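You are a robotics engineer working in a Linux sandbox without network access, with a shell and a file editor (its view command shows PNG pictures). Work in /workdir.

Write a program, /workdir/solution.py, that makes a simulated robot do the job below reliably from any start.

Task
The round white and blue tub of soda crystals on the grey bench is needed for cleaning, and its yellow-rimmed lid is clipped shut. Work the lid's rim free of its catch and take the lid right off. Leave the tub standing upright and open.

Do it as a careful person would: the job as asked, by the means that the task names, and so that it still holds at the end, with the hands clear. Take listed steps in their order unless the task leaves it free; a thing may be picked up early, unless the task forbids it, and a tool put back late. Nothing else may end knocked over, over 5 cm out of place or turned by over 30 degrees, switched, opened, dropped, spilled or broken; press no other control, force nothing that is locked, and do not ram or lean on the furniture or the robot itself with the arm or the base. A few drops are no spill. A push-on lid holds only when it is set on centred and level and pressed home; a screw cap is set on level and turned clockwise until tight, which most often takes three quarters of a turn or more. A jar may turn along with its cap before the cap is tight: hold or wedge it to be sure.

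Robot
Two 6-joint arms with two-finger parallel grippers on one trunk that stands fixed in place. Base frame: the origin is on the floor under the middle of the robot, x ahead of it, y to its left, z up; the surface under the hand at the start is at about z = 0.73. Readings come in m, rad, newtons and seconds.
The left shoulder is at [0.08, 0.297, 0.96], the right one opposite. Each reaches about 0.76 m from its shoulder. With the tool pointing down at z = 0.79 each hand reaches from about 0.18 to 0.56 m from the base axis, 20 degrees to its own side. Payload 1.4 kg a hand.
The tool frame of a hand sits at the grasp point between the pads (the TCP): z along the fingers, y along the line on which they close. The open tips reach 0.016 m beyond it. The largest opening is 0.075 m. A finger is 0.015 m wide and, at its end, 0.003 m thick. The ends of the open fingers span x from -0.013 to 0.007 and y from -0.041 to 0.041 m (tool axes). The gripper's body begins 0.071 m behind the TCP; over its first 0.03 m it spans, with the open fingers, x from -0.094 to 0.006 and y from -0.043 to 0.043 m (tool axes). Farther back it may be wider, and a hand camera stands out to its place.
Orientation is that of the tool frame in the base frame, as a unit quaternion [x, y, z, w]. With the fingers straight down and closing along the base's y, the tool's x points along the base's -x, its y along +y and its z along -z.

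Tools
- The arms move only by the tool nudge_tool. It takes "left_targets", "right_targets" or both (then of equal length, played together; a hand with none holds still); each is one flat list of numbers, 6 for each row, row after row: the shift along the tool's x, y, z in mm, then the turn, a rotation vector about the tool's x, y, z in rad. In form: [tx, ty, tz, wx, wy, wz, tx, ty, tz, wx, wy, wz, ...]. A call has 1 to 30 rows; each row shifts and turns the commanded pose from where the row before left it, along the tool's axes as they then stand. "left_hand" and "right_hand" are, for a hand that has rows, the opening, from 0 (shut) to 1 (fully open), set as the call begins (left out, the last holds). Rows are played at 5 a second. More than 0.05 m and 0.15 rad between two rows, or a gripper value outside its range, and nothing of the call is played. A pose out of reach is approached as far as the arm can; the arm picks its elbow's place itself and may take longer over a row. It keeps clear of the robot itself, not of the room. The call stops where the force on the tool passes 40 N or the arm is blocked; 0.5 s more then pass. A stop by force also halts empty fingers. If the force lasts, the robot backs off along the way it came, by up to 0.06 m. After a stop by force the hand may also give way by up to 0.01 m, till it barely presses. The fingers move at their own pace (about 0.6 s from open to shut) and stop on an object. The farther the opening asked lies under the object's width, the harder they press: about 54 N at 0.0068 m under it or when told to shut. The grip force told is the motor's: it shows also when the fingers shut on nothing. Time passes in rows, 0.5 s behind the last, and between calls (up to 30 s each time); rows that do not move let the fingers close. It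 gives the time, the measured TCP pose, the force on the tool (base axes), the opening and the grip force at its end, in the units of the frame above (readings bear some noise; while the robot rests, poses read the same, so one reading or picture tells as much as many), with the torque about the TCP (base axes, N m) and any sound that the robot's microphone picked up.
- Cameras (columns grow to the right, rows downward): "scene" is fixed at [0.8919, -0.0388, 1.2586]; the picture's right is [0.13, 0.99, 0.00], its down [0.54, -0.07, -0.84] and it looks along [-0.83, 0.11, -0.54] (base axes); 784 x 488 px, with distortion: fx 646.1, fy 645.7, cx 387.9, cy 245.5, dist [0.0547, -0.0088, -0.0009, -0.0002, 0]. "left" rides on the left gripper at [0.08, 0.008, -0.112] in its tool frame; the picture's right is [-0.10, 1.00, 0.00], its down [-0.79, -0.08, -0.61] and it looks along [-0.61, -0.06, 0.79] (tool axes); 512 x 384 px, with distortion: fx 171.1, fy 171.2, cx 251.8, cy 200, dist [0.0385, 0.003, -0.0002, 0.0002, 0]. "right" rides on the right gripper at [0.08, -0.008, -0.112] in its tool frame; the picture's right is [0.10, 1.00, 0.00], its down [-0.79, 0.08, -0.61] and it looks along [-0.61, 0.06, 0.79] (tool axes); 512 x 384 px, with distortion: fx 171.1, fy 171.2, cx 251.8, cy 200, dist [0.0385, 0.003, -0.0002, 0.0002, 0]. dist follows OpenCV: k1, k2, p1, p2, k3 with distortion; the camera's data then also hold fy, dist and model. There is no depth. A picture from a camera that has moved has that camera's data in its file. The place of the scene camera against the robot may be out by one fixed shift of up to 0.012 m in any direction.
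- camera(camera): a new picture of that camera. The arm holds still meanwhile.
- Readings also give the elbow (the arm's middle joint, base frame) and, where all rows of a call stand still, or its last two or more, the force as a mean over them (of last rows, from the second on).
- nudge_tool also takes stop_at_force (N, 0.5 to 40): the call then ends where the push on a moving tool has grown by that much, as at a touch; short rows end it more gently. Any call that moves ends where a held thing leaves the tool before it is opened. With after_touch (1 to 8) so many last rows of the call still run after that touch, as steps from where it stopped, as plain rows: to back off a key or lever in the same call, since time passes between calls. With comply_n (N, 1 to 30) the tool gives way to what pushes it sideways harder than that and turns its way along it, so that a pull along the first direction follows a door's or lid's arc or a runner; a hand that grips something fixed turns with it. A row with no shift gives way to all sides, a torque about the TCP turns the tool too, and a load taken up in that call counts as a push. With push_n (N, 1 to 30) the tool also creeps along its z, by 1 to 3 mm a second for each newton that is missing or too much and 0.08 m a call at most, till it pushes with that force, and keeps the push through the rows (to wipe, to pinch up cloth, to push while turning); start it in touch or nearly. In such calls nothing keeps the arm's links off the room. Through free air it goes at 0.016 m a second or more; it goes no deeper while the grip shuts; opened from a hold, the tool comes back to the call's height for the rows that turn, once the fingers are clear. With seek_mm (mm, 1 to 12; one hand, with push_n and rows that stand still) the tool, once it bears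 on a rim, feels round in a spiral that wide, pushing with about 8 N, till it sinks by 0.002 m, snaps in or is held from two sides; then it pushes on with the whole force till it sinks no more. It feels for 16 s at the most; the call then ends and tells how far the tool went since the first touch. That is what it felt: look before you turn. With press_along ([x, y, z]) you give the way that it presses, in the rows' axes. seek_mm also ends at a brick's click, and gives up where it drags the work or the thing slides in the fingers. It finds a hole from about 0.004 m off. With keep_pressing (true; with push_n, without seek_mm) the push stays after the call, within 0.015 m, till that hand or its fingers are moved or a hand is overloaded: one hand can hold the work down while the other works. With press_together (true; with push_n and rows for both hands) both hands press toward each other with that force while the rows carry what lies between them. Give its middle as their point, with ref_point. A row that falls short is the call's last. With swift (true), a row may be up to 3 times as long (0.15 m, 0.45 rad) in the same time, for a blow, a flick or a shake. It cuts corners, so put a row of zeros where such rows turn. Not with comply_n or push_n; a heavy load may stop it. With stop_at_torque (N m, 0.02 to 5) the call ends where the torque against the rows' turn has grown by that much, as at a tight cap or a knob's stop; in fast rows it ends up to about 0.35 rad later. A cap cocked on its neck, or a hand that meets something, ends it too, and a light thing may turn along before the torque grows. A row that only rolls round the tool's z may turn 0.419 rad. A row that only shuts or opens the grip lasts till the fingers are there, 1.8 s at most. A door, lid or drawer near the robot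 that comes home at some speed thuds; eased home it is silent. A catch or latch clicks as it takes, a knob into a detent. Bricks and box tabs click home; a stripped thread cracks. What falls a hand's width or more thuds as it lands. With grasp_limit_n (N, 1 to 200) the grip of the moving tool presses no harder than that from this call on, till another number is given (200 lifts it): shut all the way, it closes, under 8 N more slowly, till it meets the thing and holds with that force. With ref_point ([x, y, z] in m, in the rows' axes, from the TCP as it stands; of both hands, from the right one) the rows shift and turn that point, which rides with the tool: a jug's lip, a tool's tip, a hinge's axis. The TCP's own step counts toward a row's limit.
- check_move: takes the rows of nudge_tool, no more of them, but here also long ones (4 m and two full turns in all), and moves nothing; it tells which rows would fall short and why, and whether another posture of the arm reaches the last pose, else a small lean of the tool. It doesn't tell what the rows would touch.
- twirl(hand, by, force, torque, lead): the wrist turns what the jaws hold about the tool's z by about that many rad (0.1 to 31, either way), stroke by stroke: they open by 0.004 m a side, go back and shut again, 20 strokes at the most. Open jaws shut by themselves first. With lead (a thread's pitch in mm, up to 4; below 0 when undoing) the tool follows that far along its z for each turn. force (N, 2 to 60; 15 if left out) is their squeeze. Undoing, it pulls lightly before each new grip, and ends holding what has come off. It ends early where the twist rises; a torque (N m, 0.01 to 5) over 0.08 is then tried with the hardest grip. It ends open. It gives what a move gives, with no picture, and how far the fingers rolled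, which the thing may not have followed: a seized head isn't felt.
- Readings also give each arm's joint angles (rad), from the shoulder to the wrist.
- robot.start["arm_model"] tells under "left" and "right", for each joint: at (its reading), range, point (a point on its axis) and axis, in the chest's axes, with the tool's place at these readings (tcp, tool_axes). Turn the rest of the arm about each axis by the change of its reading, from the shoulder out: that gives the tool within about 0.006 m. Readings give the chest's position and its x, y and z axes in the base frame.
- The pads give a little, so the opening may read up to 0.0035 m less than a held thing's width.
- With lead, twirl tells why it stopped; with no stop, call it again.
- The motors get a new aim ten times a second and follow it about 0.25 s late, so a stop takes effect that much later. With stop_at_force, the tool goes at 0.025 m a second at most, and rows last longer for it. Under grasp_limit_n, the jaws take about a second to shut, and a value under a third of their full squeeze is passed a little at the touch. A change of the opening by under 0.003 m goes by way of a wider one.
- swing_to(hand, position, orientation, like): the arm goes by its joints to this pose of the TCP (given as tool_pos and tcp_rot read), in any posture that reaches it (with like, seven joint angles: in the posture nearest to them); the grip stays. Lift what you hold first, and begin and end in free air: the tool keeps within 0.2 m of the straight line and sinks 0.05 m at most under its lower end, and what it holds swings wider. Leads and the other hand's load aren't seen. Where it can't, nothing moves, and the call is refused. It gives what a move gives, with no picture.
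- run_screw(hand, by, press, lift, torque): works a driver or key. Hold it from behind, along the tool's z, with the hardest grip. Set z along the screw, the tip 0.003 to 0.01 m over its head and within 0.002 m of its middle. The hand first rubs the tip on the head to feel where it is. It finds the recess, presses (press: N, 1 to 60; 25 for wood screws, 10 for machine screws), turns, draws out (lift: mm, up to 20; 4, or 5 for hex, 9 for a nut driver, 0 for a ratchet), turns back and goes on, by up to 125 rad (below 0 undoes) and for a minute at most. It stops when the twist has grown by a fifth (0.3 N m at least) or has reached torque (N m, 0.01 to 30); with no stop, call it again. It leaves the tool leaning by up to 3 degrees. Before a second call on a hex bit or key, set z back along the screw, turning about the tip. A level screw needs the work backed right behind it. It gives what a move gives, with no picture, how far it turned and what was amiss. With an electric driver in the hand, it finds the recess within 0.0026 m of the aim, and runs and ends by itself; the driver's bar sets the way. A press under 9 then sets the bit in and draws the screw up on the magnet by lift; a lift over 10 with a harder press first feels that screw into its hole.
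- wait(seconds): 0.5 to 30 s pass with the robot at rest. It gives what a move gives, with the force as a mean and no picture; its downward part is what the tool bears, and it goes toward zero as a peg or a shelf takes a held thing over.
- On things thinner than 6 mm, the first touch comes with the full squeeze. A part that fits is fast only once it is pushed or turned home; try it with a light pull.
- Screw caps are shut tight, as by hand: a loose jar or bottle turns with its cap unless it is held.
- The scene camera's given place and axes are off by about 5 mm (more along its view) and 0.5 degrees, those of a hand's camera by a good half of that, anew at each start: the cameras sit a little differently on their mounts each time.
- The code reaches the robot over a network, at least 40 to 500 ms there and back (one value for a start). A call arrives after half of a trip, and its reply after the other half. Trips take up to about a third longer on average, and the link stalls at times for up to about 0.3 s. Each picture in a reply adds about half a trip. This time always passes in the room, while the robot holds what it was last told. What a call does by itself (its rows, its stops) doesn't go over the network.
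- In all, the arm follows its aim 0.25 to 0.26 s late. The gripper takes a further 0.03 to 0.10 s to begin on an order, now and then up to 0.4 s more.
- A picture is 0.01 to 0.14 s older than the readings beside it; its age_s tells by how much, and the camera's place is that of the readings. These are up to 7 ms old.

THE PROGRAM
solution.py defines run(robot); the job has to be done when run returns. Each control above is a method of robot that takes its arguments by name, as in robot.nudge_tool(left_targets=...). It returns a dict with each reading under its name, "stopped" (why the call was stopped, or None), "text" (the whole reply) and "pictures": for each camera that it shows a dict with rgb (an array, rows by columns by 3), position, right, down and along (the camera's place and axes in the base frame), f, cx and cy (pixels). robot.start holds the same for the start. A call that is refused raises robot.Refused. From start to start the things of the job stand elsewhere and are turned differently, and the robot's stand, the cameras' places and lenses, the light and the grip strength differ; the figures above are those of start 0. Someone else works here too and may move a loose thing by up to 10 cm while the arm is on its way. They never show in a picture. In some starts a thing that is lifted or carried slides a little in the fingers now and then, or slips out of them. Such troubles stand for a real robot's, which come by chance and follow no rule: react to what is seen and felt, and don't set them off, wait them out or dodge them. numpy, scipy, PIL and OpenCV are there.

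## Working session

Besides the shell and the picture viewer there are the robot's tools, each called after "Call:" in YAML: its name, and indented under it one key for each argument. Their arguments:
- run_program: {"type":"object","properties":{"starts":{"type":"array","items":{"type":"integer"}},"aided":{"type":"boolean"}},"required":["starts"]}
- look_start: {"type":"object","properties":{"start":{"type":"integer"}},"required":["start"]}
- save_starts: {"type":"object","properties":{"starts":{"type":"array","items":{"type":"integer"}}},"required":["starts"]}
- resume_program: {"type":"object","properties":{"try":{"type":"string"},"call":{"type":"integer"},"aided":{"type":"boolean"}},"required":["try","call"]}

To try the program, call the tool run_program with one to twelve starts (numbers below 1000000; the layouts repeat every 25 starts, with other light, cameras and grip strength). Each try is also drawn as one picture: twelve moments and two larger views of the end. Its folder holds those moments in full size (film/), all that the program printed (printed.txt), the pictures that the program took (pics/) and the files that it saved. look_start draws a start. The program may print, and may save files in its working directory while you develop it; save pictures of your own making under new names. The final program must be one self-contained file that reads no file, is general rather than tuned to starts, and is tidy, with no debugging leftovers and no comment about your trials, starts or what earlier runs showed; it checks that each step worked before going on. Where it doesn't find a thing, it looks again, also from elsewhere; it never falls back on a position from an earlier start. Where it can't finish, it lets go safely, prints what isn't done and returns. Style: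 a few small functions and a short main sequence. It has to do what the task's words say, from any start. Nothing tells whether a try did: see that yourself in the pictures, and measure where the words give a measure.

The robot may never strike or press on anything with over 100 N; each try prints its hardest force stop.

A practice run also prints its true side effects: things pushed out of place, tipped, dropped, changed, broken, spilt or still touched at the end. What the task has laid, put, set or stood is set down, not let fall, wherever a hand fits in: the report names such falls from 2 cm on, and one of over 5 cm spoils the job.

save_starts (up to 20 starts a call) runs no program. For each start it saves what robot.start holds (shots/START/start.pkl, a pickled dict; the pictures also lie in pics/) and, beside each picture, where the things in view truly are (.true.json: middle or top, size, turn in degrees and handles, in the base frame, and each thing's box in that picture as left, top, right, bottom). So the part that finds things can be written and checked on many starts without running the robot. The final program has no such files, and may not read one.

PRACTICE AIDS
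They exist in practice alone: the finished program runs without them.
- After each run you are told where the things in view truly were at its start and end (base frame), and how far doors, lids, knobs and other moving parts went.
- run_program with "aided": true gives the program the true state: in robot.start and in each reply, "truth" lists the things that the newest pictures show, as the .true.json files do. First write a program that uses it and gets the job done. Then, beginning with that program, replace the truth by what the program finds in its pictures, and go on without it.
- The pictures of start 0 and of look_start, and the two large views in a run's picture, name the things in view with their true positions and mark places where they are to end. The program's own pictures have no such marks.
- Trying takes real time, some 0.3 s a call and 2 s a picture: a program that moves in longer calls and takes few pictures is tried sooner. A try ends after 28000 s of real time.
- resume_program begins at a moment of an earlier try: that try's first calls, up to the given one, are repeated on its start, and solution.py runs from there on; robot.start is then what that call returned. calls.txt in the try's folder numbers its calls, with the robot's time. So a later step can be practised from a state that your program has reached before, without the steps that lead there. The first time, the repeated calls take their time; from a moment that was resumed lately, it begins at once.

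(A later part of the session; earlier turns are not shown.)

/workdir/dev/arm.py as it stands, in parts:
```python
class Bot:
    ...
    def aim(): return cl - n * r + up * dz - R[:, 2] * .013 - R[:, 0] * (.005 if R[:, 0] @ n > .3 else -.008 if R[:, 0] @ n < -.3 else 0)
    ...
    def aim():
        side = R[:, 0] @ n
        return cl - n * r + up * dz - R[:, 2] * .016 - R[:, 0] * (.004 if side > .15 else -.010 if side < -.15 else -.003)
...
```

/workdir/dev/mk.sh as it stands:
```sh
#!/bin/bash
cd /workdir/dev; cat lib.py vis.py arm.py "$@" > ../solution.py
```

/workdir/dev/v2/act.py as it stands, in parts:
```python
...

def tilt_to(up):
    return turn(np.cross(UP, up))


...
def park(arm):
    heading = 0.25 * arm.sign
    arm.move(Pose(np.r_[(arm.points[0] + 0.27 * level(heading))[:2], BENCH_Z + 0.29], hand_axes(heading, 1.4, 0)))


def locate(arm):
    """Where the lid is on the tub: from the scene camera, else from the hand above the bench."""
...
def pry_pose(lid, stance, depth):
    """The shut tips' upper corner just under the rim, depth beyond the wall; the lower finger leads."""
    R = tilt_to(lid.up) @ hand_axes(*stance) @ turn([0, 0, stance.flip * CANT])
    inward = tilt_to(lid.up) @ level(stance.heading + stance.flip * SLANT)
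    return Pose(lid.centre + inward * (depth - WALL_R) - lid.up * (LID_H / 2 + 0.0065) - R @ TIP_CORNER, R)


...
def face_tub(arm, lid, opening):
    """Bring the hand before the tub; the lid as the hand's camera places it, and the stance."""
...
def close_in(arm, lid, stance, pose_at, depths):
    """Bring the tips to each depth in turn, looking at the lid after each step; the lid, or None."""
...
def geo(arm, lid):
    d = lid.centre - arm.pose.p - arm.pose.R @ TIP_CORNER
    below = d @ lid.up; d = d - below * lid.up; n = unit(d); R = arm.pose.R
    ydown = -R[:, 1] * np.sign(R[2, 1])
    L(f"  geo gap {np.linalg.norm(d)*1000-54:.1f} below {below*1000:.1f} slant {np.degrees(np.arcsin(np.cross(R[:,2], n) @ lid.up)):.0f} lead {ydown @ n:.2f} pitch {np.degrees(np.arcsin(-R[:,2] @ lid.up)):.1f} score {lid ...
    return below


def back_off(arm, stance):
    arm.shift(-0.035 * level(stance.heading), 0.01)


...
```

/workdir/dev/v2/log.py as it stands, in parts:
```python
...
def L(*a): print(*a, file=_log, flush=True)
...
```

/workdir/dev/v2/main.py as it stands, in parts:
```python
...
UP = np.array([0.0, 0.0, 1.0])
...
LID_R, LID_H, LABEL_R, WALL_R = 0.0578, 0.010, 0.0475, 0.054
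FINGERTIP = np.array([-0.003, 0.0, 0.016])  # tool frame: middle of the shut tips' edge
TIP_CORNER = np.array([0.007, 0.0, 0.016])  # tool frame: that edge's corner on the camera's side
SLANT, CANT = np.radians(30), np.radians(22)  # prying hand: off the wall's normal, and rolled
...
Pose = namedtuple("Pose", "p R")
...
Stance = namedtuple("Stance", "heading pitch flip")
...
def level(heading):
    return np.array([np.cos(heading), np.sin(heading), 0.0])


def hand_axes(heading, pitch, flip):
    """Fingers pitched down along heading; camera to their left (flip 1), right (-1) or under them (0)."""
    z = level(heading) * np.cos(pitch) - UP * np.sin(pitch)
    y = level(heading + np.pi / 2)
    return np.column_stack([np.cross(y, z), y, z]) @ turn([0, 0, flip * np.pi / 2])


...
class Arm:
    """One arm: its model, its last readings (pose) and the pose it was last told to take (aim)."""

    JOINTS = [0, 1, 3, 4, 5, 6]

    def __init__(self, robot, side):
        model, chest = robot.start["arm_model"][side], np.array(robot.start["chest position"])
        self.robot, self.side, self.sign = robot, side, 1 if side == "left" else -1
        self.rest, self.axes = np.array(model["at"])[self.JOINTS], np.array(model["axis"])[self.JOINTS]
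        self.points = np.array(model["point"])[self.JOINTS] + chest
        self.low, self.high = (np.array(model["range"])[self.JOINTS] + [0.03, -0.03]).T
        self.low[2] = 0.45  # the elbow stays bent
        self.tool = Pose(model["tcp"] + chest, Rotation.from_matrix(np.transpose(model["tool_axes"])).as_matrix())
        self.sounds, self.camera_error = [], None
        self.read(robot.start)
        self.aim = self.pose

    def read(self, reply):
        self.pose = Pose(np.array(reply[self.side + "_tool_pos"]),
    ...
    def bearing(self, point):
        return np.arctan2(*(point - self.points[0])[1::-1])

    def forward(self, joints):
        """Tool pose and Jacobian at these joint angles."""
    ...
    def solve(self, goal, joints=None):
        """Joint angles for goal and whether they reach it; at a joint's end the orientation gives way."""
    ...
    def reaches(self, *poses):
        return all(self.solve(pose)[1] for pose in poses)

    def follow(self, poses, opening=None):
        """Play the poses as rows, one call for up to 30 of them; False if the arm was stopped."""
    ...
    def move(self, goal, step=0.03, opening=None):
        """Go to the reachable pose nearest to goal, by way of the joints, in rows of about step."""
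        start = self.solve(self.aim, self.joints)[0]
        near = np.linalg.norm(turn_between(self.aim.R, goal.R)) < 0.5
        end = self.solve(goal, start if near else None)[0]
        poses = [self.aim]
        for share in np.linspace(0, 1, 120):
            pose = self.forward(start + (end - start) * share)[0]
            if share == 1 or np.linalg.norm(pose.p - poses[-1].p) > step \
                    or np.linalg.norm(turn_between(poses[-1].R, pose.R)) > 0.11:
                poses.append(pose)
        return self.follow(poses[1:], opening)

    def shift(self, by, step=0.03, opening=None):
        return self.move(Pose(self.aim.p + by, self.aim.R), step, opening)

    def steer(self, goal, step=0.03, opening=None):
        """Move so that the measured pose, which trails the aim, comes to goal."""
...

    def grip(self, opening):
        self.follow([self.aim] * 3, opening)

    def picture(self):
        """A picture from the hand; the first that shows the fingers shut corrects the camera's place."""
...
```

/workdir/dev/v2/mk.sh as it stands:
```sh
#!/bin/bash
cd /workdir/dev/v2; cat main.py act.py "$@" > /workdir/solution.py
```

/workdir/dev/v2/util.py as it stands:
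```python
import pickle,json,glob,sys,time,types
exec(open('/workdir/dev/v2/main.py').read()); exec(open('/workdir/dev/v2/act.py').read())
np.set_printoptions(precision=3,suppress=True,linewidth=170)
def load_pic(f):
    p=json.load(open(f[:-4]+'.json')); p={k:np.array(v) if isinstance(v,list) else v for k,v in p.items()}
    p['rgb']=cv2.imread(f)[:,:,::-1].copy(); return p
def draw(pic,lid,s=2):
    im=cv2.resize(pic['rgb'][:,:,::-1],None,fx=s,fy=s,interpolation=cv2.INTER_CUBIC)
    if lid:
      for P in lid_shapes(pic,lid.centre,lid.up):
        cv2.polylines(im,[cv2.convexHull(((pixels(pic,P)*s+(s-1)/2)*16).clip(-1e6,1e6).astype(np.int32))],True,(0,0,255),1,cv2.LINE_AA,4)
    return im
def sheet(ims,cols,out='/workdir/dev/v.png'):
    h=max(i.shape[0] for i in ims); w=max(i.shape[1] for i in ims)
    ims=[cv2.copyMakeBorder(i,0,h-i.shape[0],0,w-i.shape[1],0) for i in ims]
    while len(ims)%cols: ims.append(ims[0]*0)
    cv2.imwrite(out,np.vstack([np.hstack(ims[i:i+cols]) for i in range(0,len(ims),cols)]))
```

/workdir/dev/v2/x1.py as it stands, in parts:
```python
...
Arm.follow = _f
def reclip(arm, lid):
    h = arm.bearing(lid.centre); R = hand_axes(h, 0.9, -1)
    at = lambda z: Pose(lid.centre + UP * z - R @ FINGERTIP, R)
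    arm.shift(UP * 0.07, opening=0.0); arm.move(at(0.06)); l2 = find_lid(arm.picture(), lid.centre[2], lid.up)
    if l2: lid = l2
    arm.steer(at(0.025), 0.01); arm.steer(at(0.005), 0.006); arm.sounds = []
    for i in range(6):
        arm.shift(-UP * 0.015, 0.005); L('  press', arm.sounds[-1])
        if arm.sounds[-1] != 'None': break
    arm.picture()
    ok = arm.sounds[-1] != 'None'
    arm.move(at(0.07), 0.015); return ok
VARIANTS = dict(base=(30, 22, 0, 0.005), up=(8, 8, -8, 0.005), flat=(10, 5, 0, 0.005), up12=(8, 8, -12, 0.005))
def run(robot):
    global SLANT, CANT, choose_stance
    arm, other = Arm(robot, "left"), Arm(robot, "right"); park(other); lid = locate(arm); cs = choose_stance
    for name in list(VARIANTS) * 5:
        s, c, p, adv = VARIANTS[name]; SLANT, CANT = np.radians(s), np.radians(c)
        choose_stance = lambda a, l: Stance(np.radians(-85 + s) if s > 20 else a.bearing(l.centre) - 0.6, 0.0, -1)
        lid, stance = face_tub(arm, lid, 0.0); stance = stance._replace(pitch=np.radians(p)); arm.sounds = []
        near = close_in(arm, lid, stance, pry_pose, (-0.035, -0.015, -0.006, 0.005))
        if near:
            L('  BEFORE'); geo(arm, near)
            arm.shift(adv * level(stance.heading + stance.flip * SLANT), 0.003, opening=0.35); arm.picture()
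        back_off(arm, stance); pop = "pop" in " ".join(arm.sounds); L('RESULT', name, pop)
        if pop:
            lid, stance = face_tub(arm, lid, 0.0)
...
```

```bash
cd /workdir/dev/v2; python3 - <<'E'
m=open('main.py').read()
m=m.replace('''    JOINTS = [0, 1, 3, 4, 5, 6]
''','''    JOINTS = [0, 1, 3, 4, 5, 6]
    DRAG = np.array([0.004, 0.014, 0.006, 0.005, 0.006, 0.003])  # rad that friction holds each joint back
''')
m=m.replace('''        self.aim = self.pose

    def read''','''        self.goal = self.aim = self.pose

    def read''')
m=m.replace('''                self.aim = self.pose
                return False''','''                self.goal = self.aim = self.pose
                return False''')
m=m.replace('''        poses = [self.aim]
''','''        self.goal, poses = self.forward(end)[0], [self.aim]
        end = end + self.DRAG * np.clip((end - self.joints) / 0.003, -1, 1)
''')
i=m.index('    def shift'); j=m.index('    def grip')
m=m[:i]+'''    def shift(self, by, step=0.03, opening=None):
        return self.move(Pose(self.goal.p + by, self.goal.R), step, opening)

'''+m[j:]
open('main.py','w').write(m)
a=open('act.py').read().replace('arm.steer','arm.move'); open('act.py','w').write(a)
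x=open('x1.py').read()
i=x.index('def reclip')
x=x[:i]+'''def reclip(arm, lid):
    h = arm.bearing(lid.centre); R = hand_axes(h, 0.9, -1)
    at = lambda z: Pose(lid.centre + UP * z - R @ FINGERTIP, R)
    arm.shift(UP * 0.07, opening=0.0); arm.move(at(0.06)); arm.sounds = []
    arm.move(at(0.025), 0.01); arm.move(at(0.003), 0.006)
    q = arm.solve(at(0.005), arm.joints)[0]; J = arm.forward(q)[1]
    load = lambda F: arm.forward(q + J[2] * -F / np.array([80, 80, 80, 10, 10, 10.]))[0]
    arm.follow([load(F) for F in np.r_[np.linspace(1, 20, 14), 20, 20, 20, np.linspace(20, 0, 8)]])
    arm.move(at(0.07), 0.015); return 'snap' in ' '.join(arm.sounds)
VARIANTS = dict(flat=(10, 5, 0, 0.005), up=(8, 8, -8, 0.005), square=(0, 0, 0, 0.005), down=(10, 5, 5, 0.005))
def run(robot):
    global SLANT, CANT, choose_stance
    arm, other = Arm(robot, "left"), Arm(robot, "right"); park(other); lid = locate(arm); cs = choose_stance
    for name in list(VARIANTS) * 4:
        s, c, p, adv = VARIANTS[name]; SLANT, CANT = np.radians(s), np.radians(c)
        choose_stance = lambda a, l: Stance(np.radians(-65), 0.0, -1)
        lid, stance = face_tub(arm, lid, 0.0); stance = stance._replace(pitch=np.radians(p)); arm.sounds = []
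        near = close_in(arm, lid, stance, pry_pose, (-0.03, -0.008, 0.008))
        if near:
            L('  BEFORE'); geo(arm, near)
            arm.shift(adv * level(stance.heading + stance.flip * SLANT), 0.003, opening=0.35); arm.picture()
        back_off(arm, stance); pop = "pop" in " ".join(arm.sounds); L('RESULT', name, pop)
        if pop:
            lid, stance = face_tub(arm, lid, 0.0)
            if not reclip(arm, lid): L('NO RECLIP'); return
'''
open('x1.py','w').write(x)
E
./mk.sh x1.py log.py
cat > ../drag.py <<'E'
import json,numpy as np,sys
for r in sys.argv[1:]:
    D=[json.loads(l) for l in open(f'/workdir/runs/{r}/joints.txt')]; D=[d for d in D if d[0]=='left']
    b,m,a=[np.array([d[i] for d in D]) for i in (1,2,3)]; mv=m-b; e=(a-m)*1000
    print(r,' '.join(f'{np.median(e[mv[:,j]>.01,j]):.0f}/{np.median(e[mv[:,j]<-.01,j]):.0f}' for j in range(6)))
E
```

```text
(no output)
```

Call:
run_program:
  starts: [19,21]
  aided: true

```text
start 19: the program ran to its end; ended at 196 s after 131 calls; force stops 0; side effects: none; picture: runs/024_start19/film.png
truly, at the start (base frame, m): soda crystals tub middle [0.555, 0.12, 0.784], turned -126.0 degrees; lid middle [0.555, 0.12, 0.836], turned -126.0 degrees; aluminium blank middle [0.449, -0.191, 0.771], turned -135.0 degrees; aluminium blank middle [0.389, -0.251, 0.771], turned -135.0 degrees; aluminium blank middle [0.485, -0.227, 0.771], turned -135.0 degrees; blank rack middle [0.437, -0.239, 0.741], turned -135.0 degrees; milled heart middle [0.606, -0.071, 0.743], turned -138.0 degrees; light switch middle [0.335, -0.412, 0.782], turned to 60.0 degrees (shut 0.0, open 60.0); parts tray middle [0.607, -0.069, 0.739], turned -134.0 degrees; milled heart middle [0.653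, -0.024, 0.743], turned -131.0 degrees
truly, at the end (base frame, m): soda crystals tub middle [0.574, 0.064, 0.784], turned -127.0 degrees; lid middle [0.576, 0.062, 0.84], turned -120.0 degrees; milled heart middle [0.653, -0.024, 0.743], turned -131.0 degrees; milled heart middle [0.606, -0.071, 0.743], turned -138.0 degrees; parts tray middle [0.607, -0.069, 0.739], turned -134.0 degrees; light switch middle [0.335, -0.412, 0.782], turned to 60.0 degrees (shut 0.0, open 60.0); main switch middle [0.385, -0.467, 0.795], turned to 90.0 degrees (shut 0.0, open 90.0); vice switch middle [0.285, -0.462, 0.782], turned to 0.0 degrees (shut 0.0, open 60.0); chip brush middle [0.783, 0.136, 0.738], turned -131.0 degrees; aluminium blank middle [0.389, -0.251, 0.771], turned -135.0 degrees; program switch middle [0.232, -0.515, 0.782], turned to 0.0 degrees (shut 0.0, open 60.0); aluminium blank middle [0.449, -0.191, 0.771], turned -135.0 degrees; blank rack middle [0.437, -0.239, 0.741], turned -135.0 degrees; aluminium blank middle [0.485, -0.227, 0.771], turned -135.0 degrees; table button middle [0.182, -0.567, 0.775], slid to -0.0 (shut 0.0, open 0.004)
truly, parts that move: light switch turns from 0 (shut) to 60 (open) degrees: 60 at the start, 60 to 60 on the way, 60 at the end; main switch turns from 0 (shut) to 90 (open) degrees: 90 at the start, 90 to 90 on the way, 90 at the end; vice switch turns from 0 (shut) to 60 (open) degrees: 0 at the start, 0 to 0 on the way, 0 at the end; program switch turns from 0 (shut) to 60 (open) degrees: 0 at the start, 0 to 0 on the way, 0 at the end; table button slides from 0 (shut) to 4 (open) mm: -0 at the start, -0 to -0 on the way, -0 at the end

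start 21: the program ran to its end; ended at 262 s after 226 calls; force stops 0; side effects: none; picture: runs/024_start21/film.png
truly, at the start (base frame, m): soda crystals tub middle [0.611, 0.083, 0.784], turned -122.0 degrees; light switch middle [0.37, -0.448, 0.782], turned to 60.0 degrees (shut 0.0, open 60.0); vice switch middle [0.32, -0.497, 0.782], turned to 0.0 degrees (shut 0.0, open 60.0); main switch middle [0.42, -0.502, 0.795], turned to 90.0 degrees (shut 0.0, open 90.0); aluminium blank middle [0.516, -0.378, 0.771], turned -135.0 degrees; program switch middle [0.267, -0.55, 0.782], turned to 0.0 degrees (shut 0.0, open 60.0); aluminium blank middle [0.576, -0.318, 0.771], turned -135.0 degrees; lid middle [0.611, 0.083, 0.836], turned -122.0 degrees; blank rack middle [0.564, -0.366, 0.741], turned -135.0 degrees; table button middle [0.217, -0.602, 0.775], slid to -0.0 (shut 0.0, open 0.004); aluminium blank middle [0.611, -0.353, 0.771], turned -135.0 degrees; reset button middle [0.186, -0.634, 0.775], slid to -0.0 (shut 0.0, open 0.004); stop button middle [0.154, -0.666, 0.775], slid to -0.0 (shut 0.0, open 0.004)
truly, at the end (base frame, m): soda crystals tub middle [0.669, -0.101, 0.784], turned -142.0 degrees; lid middle [0.669, -0.101, 0.836], turned -136.0 degrees; milled heart middle [0.779, -0.151, 0.743], turned -131.0 degrees; milled heart middle [0.733, -0.198, 0.743], turned -138.0 degrees; parts tray middle [0.733, -0.196, 0.739], turned -134.0 degrees; light switch middle [0.37, -0.448, 0.782], turned to 60.0 degrees (shut 0.0, open 60.0); vice switch middle [0.32, -0.497, 0.782], turned to 0.0 degrees (shut 0.0, open 60.0); chip brush middle [0.91, 0.009, 0.738], turned -131.0 degrees; main switch middle [0.42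, -0.502, 0.795], turned to 90.0 degrees (shut 0.0, open 90.0); program switch middle [0.267, -0.55, 0.782], turned to 0.0 degrees (shut 0.0, open 60.0); aluminium blank middle [0.516, -0.378, 0.771], turned -135.0 degrees; aluminium blank middle [0.576, -0.318, 0.771], turned -135.0 degrees; aluminium blank middle [0.611, -0.353, 0.771], turned -135.0 degrees; table button middle [0.217, -0.602, 0.775], slid to -0.0 (shut 0.0, open 0.004); blank rack middle [0.564, -0.366, 0.741], turned -135.0 degrees; reset button middle [0.186, -0.634, 0.775], slid to -0.0 (shut 0.0, open 0.004)
truly, parts that move: light switch turns from 0 (shut) to 60 (open) degrees: 60 at the start, 60 to 60 on the way, 60 at the end; vice switch turns from 0 (shut) to 60 (open) degrees: 0 at the start, 0 to 0 on the way, 0 at the end; main switch turns from 0 (shut) to 90 (open) degrees: 90 at the start, 90 to 90 on the way, 90 at the end; program switch turns from 0 (shut) to 60 (open) degrees: 0 at the start, 0 to 0 on the way, 0 at the end; table button slides from 0 (shut) to 4 (open) mm: -0 at the start, -0 to -0 on the way, -0 at the end; reset button slides from 0 (shut) to 4 (open) mm: -0 at the start, -0 to -0 on the way, -0 at the end; stop button slides from 0 (shut) to 4 (open) mm: -0 at the start, -0 to -0 on the way, -0 at the end
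```

```bash
cd /workdir; cat > dev/att.py <<'E'
import sys,re
import numpy as np
for r in sys.argv[1:]:
    L=open(f'/workdir/runs/{r}/log.txt').read().split('\n'); print('==',r)
    for i,l in enumerate(L):
        if 'BEFORE' in l:
            g=[x for x in L[:i] if x.startswith('  geo')][-2]
            tub=lambda x: np.array(re.search(r'tub \[(.*?)\]',x).group(1).split(','),float)
            cams=[x for x in L[:i] if 'camera left' in x or 'camera right' in x][-2:]+[[x for x in L[i:] if ' camera ' in x][0]]
            res=([x for x in L[i:] if x.startswith('RESULT')]+['RESULT ?'])[0]
            d=[round(float(np.linalg.norm(tub(b)-tub(a))*1000)) for a,b in zip(cams,cams[1:])] if 'tub [' in cams[0] else ''
            print(' ',res[7:].ljust(13),' '.join(g.split()[1:5]),'|',L[i+1][6:-11],'slid',d)
E
python3 dev/att.py 024_start19 024_start21; python3 dev/drag.py 024_start19 024_start21; grep -E "RECLIP|heard" runs/024_start*/log.txt | sed -e 's/:.*heard//' | cut -c6-60 | tr '\n' ';'
```

```text
== 024_start19
  flat True     gap 9.2 below 14.4 | gap -0.6 below 14.9 slant -10 lead 0.01 pitch 0.2 slid [3, 4]
  up True       gap 7.9 below 15.6 | gap -0.7 below 16.7 slant -10 lead 0.06 pitch -1.9 slid [2, 7]
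  square True   gap 11.0 below 12.6 | gap 2.4 below 12.1 slant -3 lead -0.00 pitch 0.2 slid [5, 5]
  down False    gap 9.1 below 13.7 | gap -1.4 below 13.7 slant -10 lead -0.08 pitch 5.4 slid [1, 6]
  flat True     gap 9.6 below 12.5 | gap -1.3 below 11.5 slant -10 lead 0.01 pitch 0.3 slid [2, 5]
  up True       gap 8.9 below 18.7 | gap -0.5 below 15.9 slant -11 lead 0.08 pitch -3.0 slid [2, 6]
  square True   gap 11.1 below 12.8 | gap 1.3 below 11.5 slant -3 lead -0.00 pitch 0.2 slid [6, 5]
== 024_start21
  flat True     gap 6.4 below 12.8 | gap 3.3 below 12.0 slant -12 lead 0.01 pitch 0.6 slid [4, 7]
  up False      gap 7.5 below 12.9 | gap 3.3 below 12.7 slant -10 lead 0.15 pitch -7.3 slid [9, 6]
  square False  gap 9.3 below 13.2 | gap 1.9 below 12.0 slant -0 lead -0.01 pitch 0.5 slid [8, 5]
  down False    gap 8.7 below 12.9 | gap 1.6 below 12.1 slant -11 lead -0.07 pitch 5.2 slid [5, 6]
  flat True     gap 7.5 below 12.4 | gap 2.0 below 12.1 slant -11 lead 0.02 pitch -0.1 slid [4, 7]
  up False      gap 9.5 below 14.3 | gap 2.7 below 12.4 slant -9 lead 0.16 pitch -7.9 slid [7, 9]
  square False  gap 9.8 below 14.8 | gap 5.1 below 12.6 slant -0 lead -0.00 pitch 0.2 slid [7, 6]
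  down False    gap 9.5 below 13.0 | gap 1.4 below 11.4 slant -12 lead -0.07 pitch 5.0 slid [4, 7]
  flat False    gap 8.8 below 13.4 | gap 2.2 below 12.3 slant -11 lead 0.01 pitch 0.4 slid [5, 6]
  up True       gap 10.0 below 12.5 | gap 2.5 below 11.7 slant -9 lead 0.15 pitch -7.4 slid [5, 7]
  square False  gap 12.5 below 13.5 | gap 5.5 below 13.9 slant -1 lead -0.01 pitch 0.4 slid [9, 4]
  down False    gap 7.1 below 12.5 | gap 1.0 below 12.7 slant -12 lead -0.07 pitch 5.3 slid [4, 6]
  flat True     gap 7.3 below 11.7 | gap 1.7 below 12.3 slant -12 lead 0.01 pitch 0.2 slid [4, 7]
  up False      gap 9.6 below 7.2 | gap 2.7 below 12.6 slant -14 lead 0.14 pitch -6.3 slid [7, 6]
  square False  gap 10.7 below 11.3 | gap 4.0 below 11.3 slant -1 lead -0.01 pitch 0.4 slid [7, 6]
  down False    gap 7.2 below 13.3 | gap -0.9 below 12.7 slant -10 lead -0.07 pitch 5.1 slid [4, 5]
024_start19 5/-4 11/-15 5/-4 10/-7 8/-9 3/-5
024_start21 2/-5 15/-16 1/-13 12/-1 3/-10 -0/-6
024_start19/log.txt: pop;024_start19/log.txt: snap;024_start19/log.txt: pop;024_start19/log.txt: snap;024_start19/log.txt: pop;024_start19/log.txt: snap;024_start19/log.txt: pop;024_start19/log.txt: snap;024_start19/log.txt: pop;024_start19/log.txt: snap;024_start19/log.txt: pop;024_start19/log.txt:NO RECLIP;024_start21/log.txt: pop;024_start21/log.txt: snap;024_start21/log.txt: pop;024_start21/log.txt: snap;024_start21/log.txt: pop;024_start21/log.txt: snap;024_start21/log.txt: pop;024_start21/log.txt: snap;
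```

```bash
cd /workdir/dev/v2; python3 - <<'E'
a=open('act.py').read()
a=a.replace("(LID_H / 2 + 0.0065)","BELOW").replace("def tilt_to","BELOW = 0.0115\n\n\ndef tilt_to"); open('act.py','w').write(a)
x=open('x1.py').read()
i=x.index('VARIANTS =')
x=x[:i]+'''# slant, cant, pitch, below, rows of (inward, up) mm, opening
VARIANTS = dict(rise=(10, 5, 4, 20, [(3, 10), (2, 8)], 0.4), flick=(10, 5, 4, 22, [(5, 32)], 0.0), shove=(10, 5, 4, 20, [(8, 0), (6, 0)], 0.55),
                corner=(10, 5, 4, 7.5, [(3, 0), (2, 0)], 0.35), lead=(20, 20, 4, 11.5, [(3, 0), (2, 0)], 0.35))
def run(robot):
    global SLANT, CANT, BELOW, choose_stance
    arm, other = Arm(robot, "left"), Arm(robot, "right"); park(other); lid = locate(arm); cs = choose_stance
    for name in list(VARIANTS) * 3:
        s, c, p, b, rows, opening = VARIANTS[name]; SLANT, CANT, BELOW = np.radians(s), np.radians(c), b / 1000
        choose_stance = lambda a, l: Stance(np.radians(-65), 0.0, -1)
        lid, stance = face_tub(arm, lid, 0.0); stance = stance._replace(pitch=np.radians(p)); arm.sounds = []
        near = close_in(arm, lid, stance, pry_pose, (-0.03, -0.008, 0.007))
        if near:
            L('  BEFORE'); geo(arm, near); n = level(stance.heading + stance.flip * SLANT)
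            arm.follow([Pose(arm.aim.p + (n * i + UP * u) / 1000, arm.aim.R) for i, u in np.cumsum(rows, 0)], opening); arm.picture()
            arm.goal = arm.pose
        back_off(arm, stance); pop = "pop" in " ".join(arm.sounds); L('RESULT', name, pop)
        if pop:
            for _ in range(2):
                lid, stance = face_tub(arm, lid, 0.0)
                if reclip(arm, lid): break
            else: L('NO RECLIP'); return
'''
open('x1.py','w').write(x)
E
./mk.sh x1.py log.py
```

```text
(no output)
```

Call:
run_program:
  starts: [21,10]
  aided: true

```text
start 21: the program ran to its end; ended at 205 s after 187 calls; force stops 0; side effects: none; picture: runs/025_start21/film.png
truly, at the start (base frame, m): soda crystals tub middle [0.611, 0.083, 0.784], turned -122.0 degrees; light switch middle [0.37, -0.448, 0.782], turned to 60.0 degrees (shut 0.0, open 60.0); vice switch middle [0.32, -0.497, 0.782], turned to 0.0 degrees (shut 0.0, open 60.0); main switch middle [0.42, -0.502, 0.795], turned to 90.0 degrees (shut 0.0, open 90.0); aluminium blank middle [0.516, -0.378, 0.771], turned -135.0 degrees; program switch middle [0.267, -0.55, 0.782], turned to 0.0 degrees (shut 0.0, open 60.0); aluminium blank middle [0.576, -0.318, 0.771], turned -135.0 degrees; lid middle [0.611, 0.083, 0.836], turned -122.0 degrees; blank rack middle [0.564, -0.366, 0.741], turned -135.0 degrees; table button middle [0.217, -0.602, 0.775], slid to -0.0 (shut 0.0, open 0.004); aluminium blank middle [0.611, -0.353, 0.771], turned -135.0 degrees; reset button middle [0.186, -0.634, 0.775], slid to -0.0 (shut 0.0, open 0.004); stop button middle [0.154, -0.666, 0.775], slid to -0.0 (shut 0.0, open 0.004)
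truly, at the end (base frame, m): soda crystals tub middle [0.644, -0.093, 0.784], turned -133.0 degrees; lid middle [0.644, -0.093, 0.836], turned -135.0 degrees; milled heart middle [0.779, -0.151, 0.743], turned -131.0 degrees; milled heart middle [0.733, -0.198, 0.743], turned -138.0 degrees; parts tray middle [0.733, -0.196, 0.739], turned -134.0 degrees; light switch middle [0.37, -0.448, 0.782], turned to 60.0 degrees (shut 0.0, open 60.0); vice switch middle [0.32, -0.497, 0.782], turned to 0.0 degrees (shut 0.0, open 60.0); main switch middle [0.42, -0.502, 0.795], turned to 90.0 degrees (shut 0.0, open 90.0); chip brush middle [0.91, 0.009, 0.738], turned -131.0 degrees; program switch middle [0.267, -0.55, 0.782], turned to 0.0 degrees (shut 0.0, open 60.0); aluminium blank middle [0.516, -0.378, 0.771], turned -135.0 degrees; aluminium blank middle [0.576, -0.318, 0.771], turned -135.0 degrees; table button middle [0.217, -0.602, 0.775], slid to -0.0 (shut 0.0, open 0.004); aluminium blank middle [0.611, -0.353, 0.771], turned -135.0 degrees; blank rack middle [0.564, -0.366, 0.741], turned -135.0 degrees; reset button middle [0.186, -0.634, 0.775], slid to -0.0 (shut 0.0, open 0.004)
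truly, parts that move: light switch turns from 0 (shut) to 60 (open) degrees: 60 at the start, 60 to 60 on the way, 60 at the end; vice switch turns from 0 (shut) to 60 (open) degrees: 0 at the start, 0 to 0 on the way, 0 at the end; main switch turns from 0 (shut) to 90 (open) degrees: 90 at the start, 90 to 90 on the way, 90 at the end; program switch turns from 0 (shut) to 60 (open) degrees: 0 at the start, 0 to 0 on the way, 0 at the end; table button slides from 0 (shut) to 4 (open) mm: -0 at the start, -0 to -0 on the way, -0 at the end; reset button slides from 0 (shut) to 4 (open) mm: -0 at the start, -0 to -0 on the way, -0 at the end; stop button slides from 0 (shut) to 4 (open) mm: -0 at the start, -0 to -0 on the way, -0 at the end

start 10: the program ran to its end; ended at 257 s after 185 calls; force stops 0; side effects: none; picture: runs/025_start10/film.png
truly, at the start (base frame, m): soda crystals tub middle [0.624, 0.184, 0.784], turned -62.0 degrees; lid middle [0.624, 0.184, 0.836], turned -62.0 degrees; aluminium blank middle [0.541, -0.251, 0.771], turned -135.0 degrees; aluminium blank middle [0.601, -0.191, 0.771], turned -135.0 degrees; blank rack middle [0.588, -0.239, 0.741], turned -135.0 degrees; aluminium blank middle [0.636, -0.227, 0.771], turned -135.0 degrees; light switch middle [0.405, -0.412, 0.782], turned to 60.0 degrees (shut 0.0, open 60.0); vice switch middle [0.356, -0.462, 0.782], turned to 0.0 degrees (shut 0.0, open 60.0); main switch middle [0.455, -0.467, 0.795], turned to 90.0 degrees (shut 0.0, open 90.0)
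truly, at the end (base frame, m): soda crystals tub middle [0.657, 0.021, 0.784], turned -74.0 degrees; lid middle [0.657, 0.021, 0.836], turned -75.0 degrees; milled heart middle [0.757, -0.071, 0.743], turned -138.0 degrees; parts tray middle [0.758, -0.069, 0.739], turned -134.0 degrees; milled heart middle [0.804, -0.024, 0.743], turned -131.0 degrees; light switch middle [0.405, -0.412, 0.782], turned to 60.0 degrees (shut 0.0, open 60.0); vice switch middle [0.356, -0.462, 0.782], turned to 0.0 degrees (shut 0.0, open 60.0); aluminium blank middle [0.601, -0.191, 0.771], turned -135.0 degrees; program switch middle [0.303, -0.515, 0.782], turned to 0.0 degrees (shut 0.0, open 60.0); main switch middle [0.455, -0.467, 0.795], turned to 90.0 degrees (shut 0.0, open 90.0); aluminium blank middle [0.636, -0.227, 0.771], turned -135.0 degrees; table button middle [0.253, -0.567, 0.775], slid to -0.0 (shut 0.0, open 0.004); blank rack middle [0.588, -0.239, 0.741], turned -135.0 degrees; aluminium blank middle [0.541, -0.251, 0.771], turned -135.0 degrees; reset button middle [0.221, -0.598, 0.775], slid to -0.0 (shut 0.0, open 0.004); chip brush middle [0.935, 0.136, 0.738], turned -131.0 degrees
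truly, parts that move: light switch turns from 0 (shut) to 60 (open) degrees: 60 at the start, 60 to 60 on the way, 60 at the end; vice switch turns from 0 (shut) to 60 (open) degrees: 0 at the start, 0 to 0 on the way, 0 at the end; main switch turns from 0 (shut) to 90 (open) degrees: 90 at the start, 90 to 90 on the way, 90 at the end; program switch turns from 0 (shut) to 60 (open) degrees: 0 at the start, 0 to 0 on the way, 0 at the end; table button slides from 0 (shut) to 4 (open) mm: -0 at the start, -0 to -0 on the way, -0 at the end; reset button slides from 0 (shut) to 4 (open) mm: -0 at the start, -0 to -0 on the way, -0 at the end
```

```bash
cd /workdir; python3 dev/att.py 025_start21 025_start10; grep -c RECLIP runs/025*/log.txt; python3 dev/drag.py 025_start21 025_start10
```

```text
== 025_start21
  rise False    gap 8.0 below 20.4 | gap 3.3 below 21.4 slant -12 lead -0.05 pitch 4.3 slid [4, 8]
  flick False   gap 7.6 below 23.6 | gap 2.8 below 23.0 slant -13 lead -0.05 pitch 4.2 slid [5, 7]
  shove False   gap 8.0 below 20.6 | gap 1.9 below 20.3 slant -13 lead -0.05 pitch 4.3 slid [5, 16]
  corner False  gap 6.0 below 8.0 | gap 2.3 below 8.5 slant -13 lead -0.05 pitch 4.3 slid [4, 7]
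  lead True     gap 6.8 below 13.4 | gap -0.2 below 12.7 slant -21 lead 0.06 pitch 4.3 slid [1, 6]
  rise False    gap 9.9 below 22.2 | gap 1.5 below 22.5 slant -11 lead -0.05 pitch 4.0 slid [6, 5]
  flick False   gap 9.3 below 23.2 | gap 2.1 below 22.8 slant -12 lead -0.05 pitch 4.3 slid [4, 6]
  shove False   gap 8.5 below 19.9 | gap 1.5 below 20.1 slant -13 lead -0.05 pitch 4.1 slid [4, 16]
  corner False  gap 8.2 below 8.6 | gap 2.4 below 7.8 slant -12 lead -0.06 pitch 4.8 slid [3, 7]
  lead False    gap 7.0 below 14.0 | gap -1.5 below 11.3 slant -24 lead 0.08 pitch 3.4 slid [1, 9]
  rise False    gap 7.5 below 19.8 | gap 2.3 below 22.4 slant -11 lead -0.05 pitch 3.9 slid [5, 6]
  flick False   gap 5.9 below 22.0 | gap 1.2 below 21.4 slant -12 lead -0.05 pitch 3.8 slid [4, 4]
  shove False   gap 6.6 below 19.7 | gap 0.8 below 19.8 slant -10 lead -0.05 pitch 4.1 slid [2, 16]
  corner False  gap 8.2 below 7.6 | gap 1.1 below 7.9 slant -12 lead -0.05 pitch 4.1 slid [4, 7]
  lead False    gap 7.4 below 12.1 | gap -0.8 below 12.3 slant -24 lead 0.09 pitch 3.2 slid [2, 7]
== 025_start10
  rise False    gap 9.4 below 23.0 | gap 3.2 below 23.3 slant -10 lead -0.05 pitch 4.2 slid [2, 8]
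  flick False   gap 9.9 below 23.5 | gap 3.2 below 22.9 slant -12 lead -0.05 pitch 4.0 slid [3, 11]
  shove False   gap 9.1 below 23.9 | gap 2.7 below 23.0 slant -11 lead -0.05 pitch 4.0 slid [3, 16]
  corner False  gap 9.2 below 9.4 | gap 2.5 below 9.4 slant -10 lead -0.06 pitch 4.2 slid [3, 9]
  lead False    gap 8.4 below 18.0 | gap 0.6 below 16.5 slant -21 lead 0.05 pitch 4.7 slid [2, 8]
  rise False    gap 9.3 below 21.2 | gap 2.5 below 21.5 slant -11 lead -0.05 pitch 4.2 slid [4, 8]
  flick False   gap 9.9 below 25.1 | gap 1.8 below 23.3 slant -11 lead -0.06 pitch 4.5 slid [2, 9]
  shove False   gap 9.0 below 22.8 | gap 2.4 below 22.2 slant -10 lead -0.06 pitch 4.4 slid [1, 17]
  corner False  gap 7.3 below 10.7 | gap 1.3 below 9.5 slant -11 lead -0.05 pitch 4.1 slid [1, 8]
  lead False    gap 7.6 below 16.6 | gap 0.2 below 17.2 slant -21 lead 0.06 pitch 4.6 slid [1, 6]
  rise False    gap 8.6 below 22.4 | gap 1.5 below 23.0 slant -10 lead -0.06 pitch 4.4 slid [2, 4]
  flick False   gap 8.3 below 24.7 | gap 0.9 below 23.9 slant -12 lead -0.05 pitch 4.2 slid [1, 4]
  shove False   gap 7.7 below 21.2 | gap 0.6 below 22.2 slant -11 lead -0.05 pitch 4.2 slid [1, 19]
  corner False  gap 8.9 below 11.5 | gap 1.0 below 8.8 slant -12 lead -0.06 pitch 4.4 slid [3, 7]
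  lead True     gap 7.6 below 16.2 | gap -0.3 below 14.3 slant -22 lead 0.06 pitch 4.2 slid [1, 6]
runs/025_start10/log.txt:0
runs/025_start21/log.txt:0
025_start21 3/-5 13/-19 6/-7 4/-5 4/-8 2/-4
025_start10 4/-4 9/-20 9/-1 1/-15 6/-8 6/-5
```

```bash
cd /workdir/dev/v2; cat > t8.py <<'E'
exec(open('util.py').read())
XY=[(.454,.066),(.615,.047),(.667,-.081),(.578,-.129),(.611,.055),(.576,-.045),(.643,.011),(.552,-.095),(.642,.013),(.588,.024),(.624,.184),(.556,-.004),(.702,.1),(.643,.126),(.635,.003),(.523,.088),(.496,.03),(.569,.019),(.581,-.021),(.555,.12),(.692,.061),(.611,.083),(.404,.008),(.553,.067),(.658,-.146)]
def touch(c,axis,slant,pitch,flip,depth):
    R=hand_axes(axis-flip*slant,pitch,flip); return Pose(c+level(axis)*(depth-WALL_R)-UP*.015-R@TIP_CORNER,R)
for s,xy in enumerate(XY):
    S=pickle.load(open(f'../../shots/{s}/start.pkl','rb')); rb=types.SimpleNamespace(start=S); A,B=Arm(rb,'left'),Arm(rb,'right'); c=np.r_[xy,.843]
    out=[]
    for phi in range(-50,-131,-10):
        a=np.radians(phi)
        pa=next((f'{p}/{sl}' for p in (0,4,8,12) for sl in (12,25) if A.reaches(*[touch(c,a,np.radians(sl),np.radians(p),-1,d) for d in (-.03,.03)])),'-')
        pb=next((f'{p}/{sl}' for p in (30,20,10) for sl in (0,-20,-40,20) if B.reaches(*[touch(c,a+np.pi,-np.radians(sl),np.radians(p),1,d) for d in (-.03,.03)])),'-')
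        out.append(f'{pa}|{pb}'.center(12) if '-' not in (pa,pb) else ('a' if pb=='-' and pa!='-' else 'b' if pb!='-' else '.').center(12))
    print(str(s).rjust(2),''.join(out))
E
python3 t8.py
```

```text
 0      b           b      8/12|30/-20  4/12|30/0   0/12|30/0   0/25|30/0   4/25|30/0       b           b      
 1      a           a      0/12|20/-40 0/12|30/-40 0/12|30/-20 0/25|30/-20      b           b           b      
 2      a           a           a      0/25|20/-40      b           b           b           b           b      
 3      a           a      0/12|30/-40 0/12|30/-40 0/12|30/-20  0/25|30/0       b           b           b      
 4      a           a      0/12|30/-40 0/12|30/-40 0/12|30/-20 0/25|30/-20      b           b           b      
 5      a      4/12|10/-40 0/12|30/-40 0/12|30/-20 0/12|30/-20  0/12|30/0   0/25|30/0       b           b      
 6      a           a           a      0/12|30/-40 0/25|30/-40      b           b           b           b      
 7      a      4/12|10/-40 0/12|30/-40 0/12|30/-20 0/12|30/-20  0/12|30/0   0/25|30/0       b           b      
 8      a           a           a      0/12|30/-40 0/25|30/-40      b           b           b           b      
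 9      a      4/12|10/-40 0/12|30/-40 0/12|30/-20 0/12|30/-20  0/25|30/0   0/25|30/0       b           b      
10      a           a           a      0/12|20/-40 0/25|30/-40      b           b           b           b      
11      a      4/12|30/-40 0/12|30/-40 0/12|30/-20 0/12|30/-20  0/12|30/0   0/25|30/0       b           b      
12      a           a           a           a           .           b           b           b           b      
13      a           a           a      0/12|20/-40 0/25|30/-40      b           b           b           b      
14      a           a      0/12|10/-40 0/12|30/-40 0/25|30/-20 0/25|30/-20      b           b           b      
15 12/12|10/-408/12|30/-40 4/12|30/-20 0/12|30/-20  0/12|30/0   0/25|30/0   4/25|30/0       b           b      
16      b      12/12|30/-404/12|30/-20  0/12|30/0   0/12|30/0   0/25|30/0   0/25|30/0       b           b      
17      a      4/12|20/-40 0/12|30/-40 0/12|30/-20 0/12|30/-20  0/12|30/0   0/25|30/0       b           b      
18      a      4/12|10/-40 0/12|30/-40 0/12|30/-20 0/12|30/-20  0/12|30/0   0/25|30/0       b           b      
19      a      4/12|20/-40 0/12|30/-40 0/12|30/-20 0/25|30/-20  0/25|30/0       b           b           b      
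20      a           a           a           a           b           b           b           b           b      
21      a           a      0/12|20/-40 0/12|30/-40 0/12|30/-20 0/25|30/-20      b           b           b      
22      b           b           b       8/12|30/0   4/12|30/0   0/12|30/0   4/12|30/0   4/25|30/0       b      
23      a      4/12|30/-40 0/12|30/-40 0/12|30/-20 0/12|30/-20  0/25|30/0   4/25|30/0       b           b      
24      a           a           a      0/25|20/-40      b           b           b           b           b      
```

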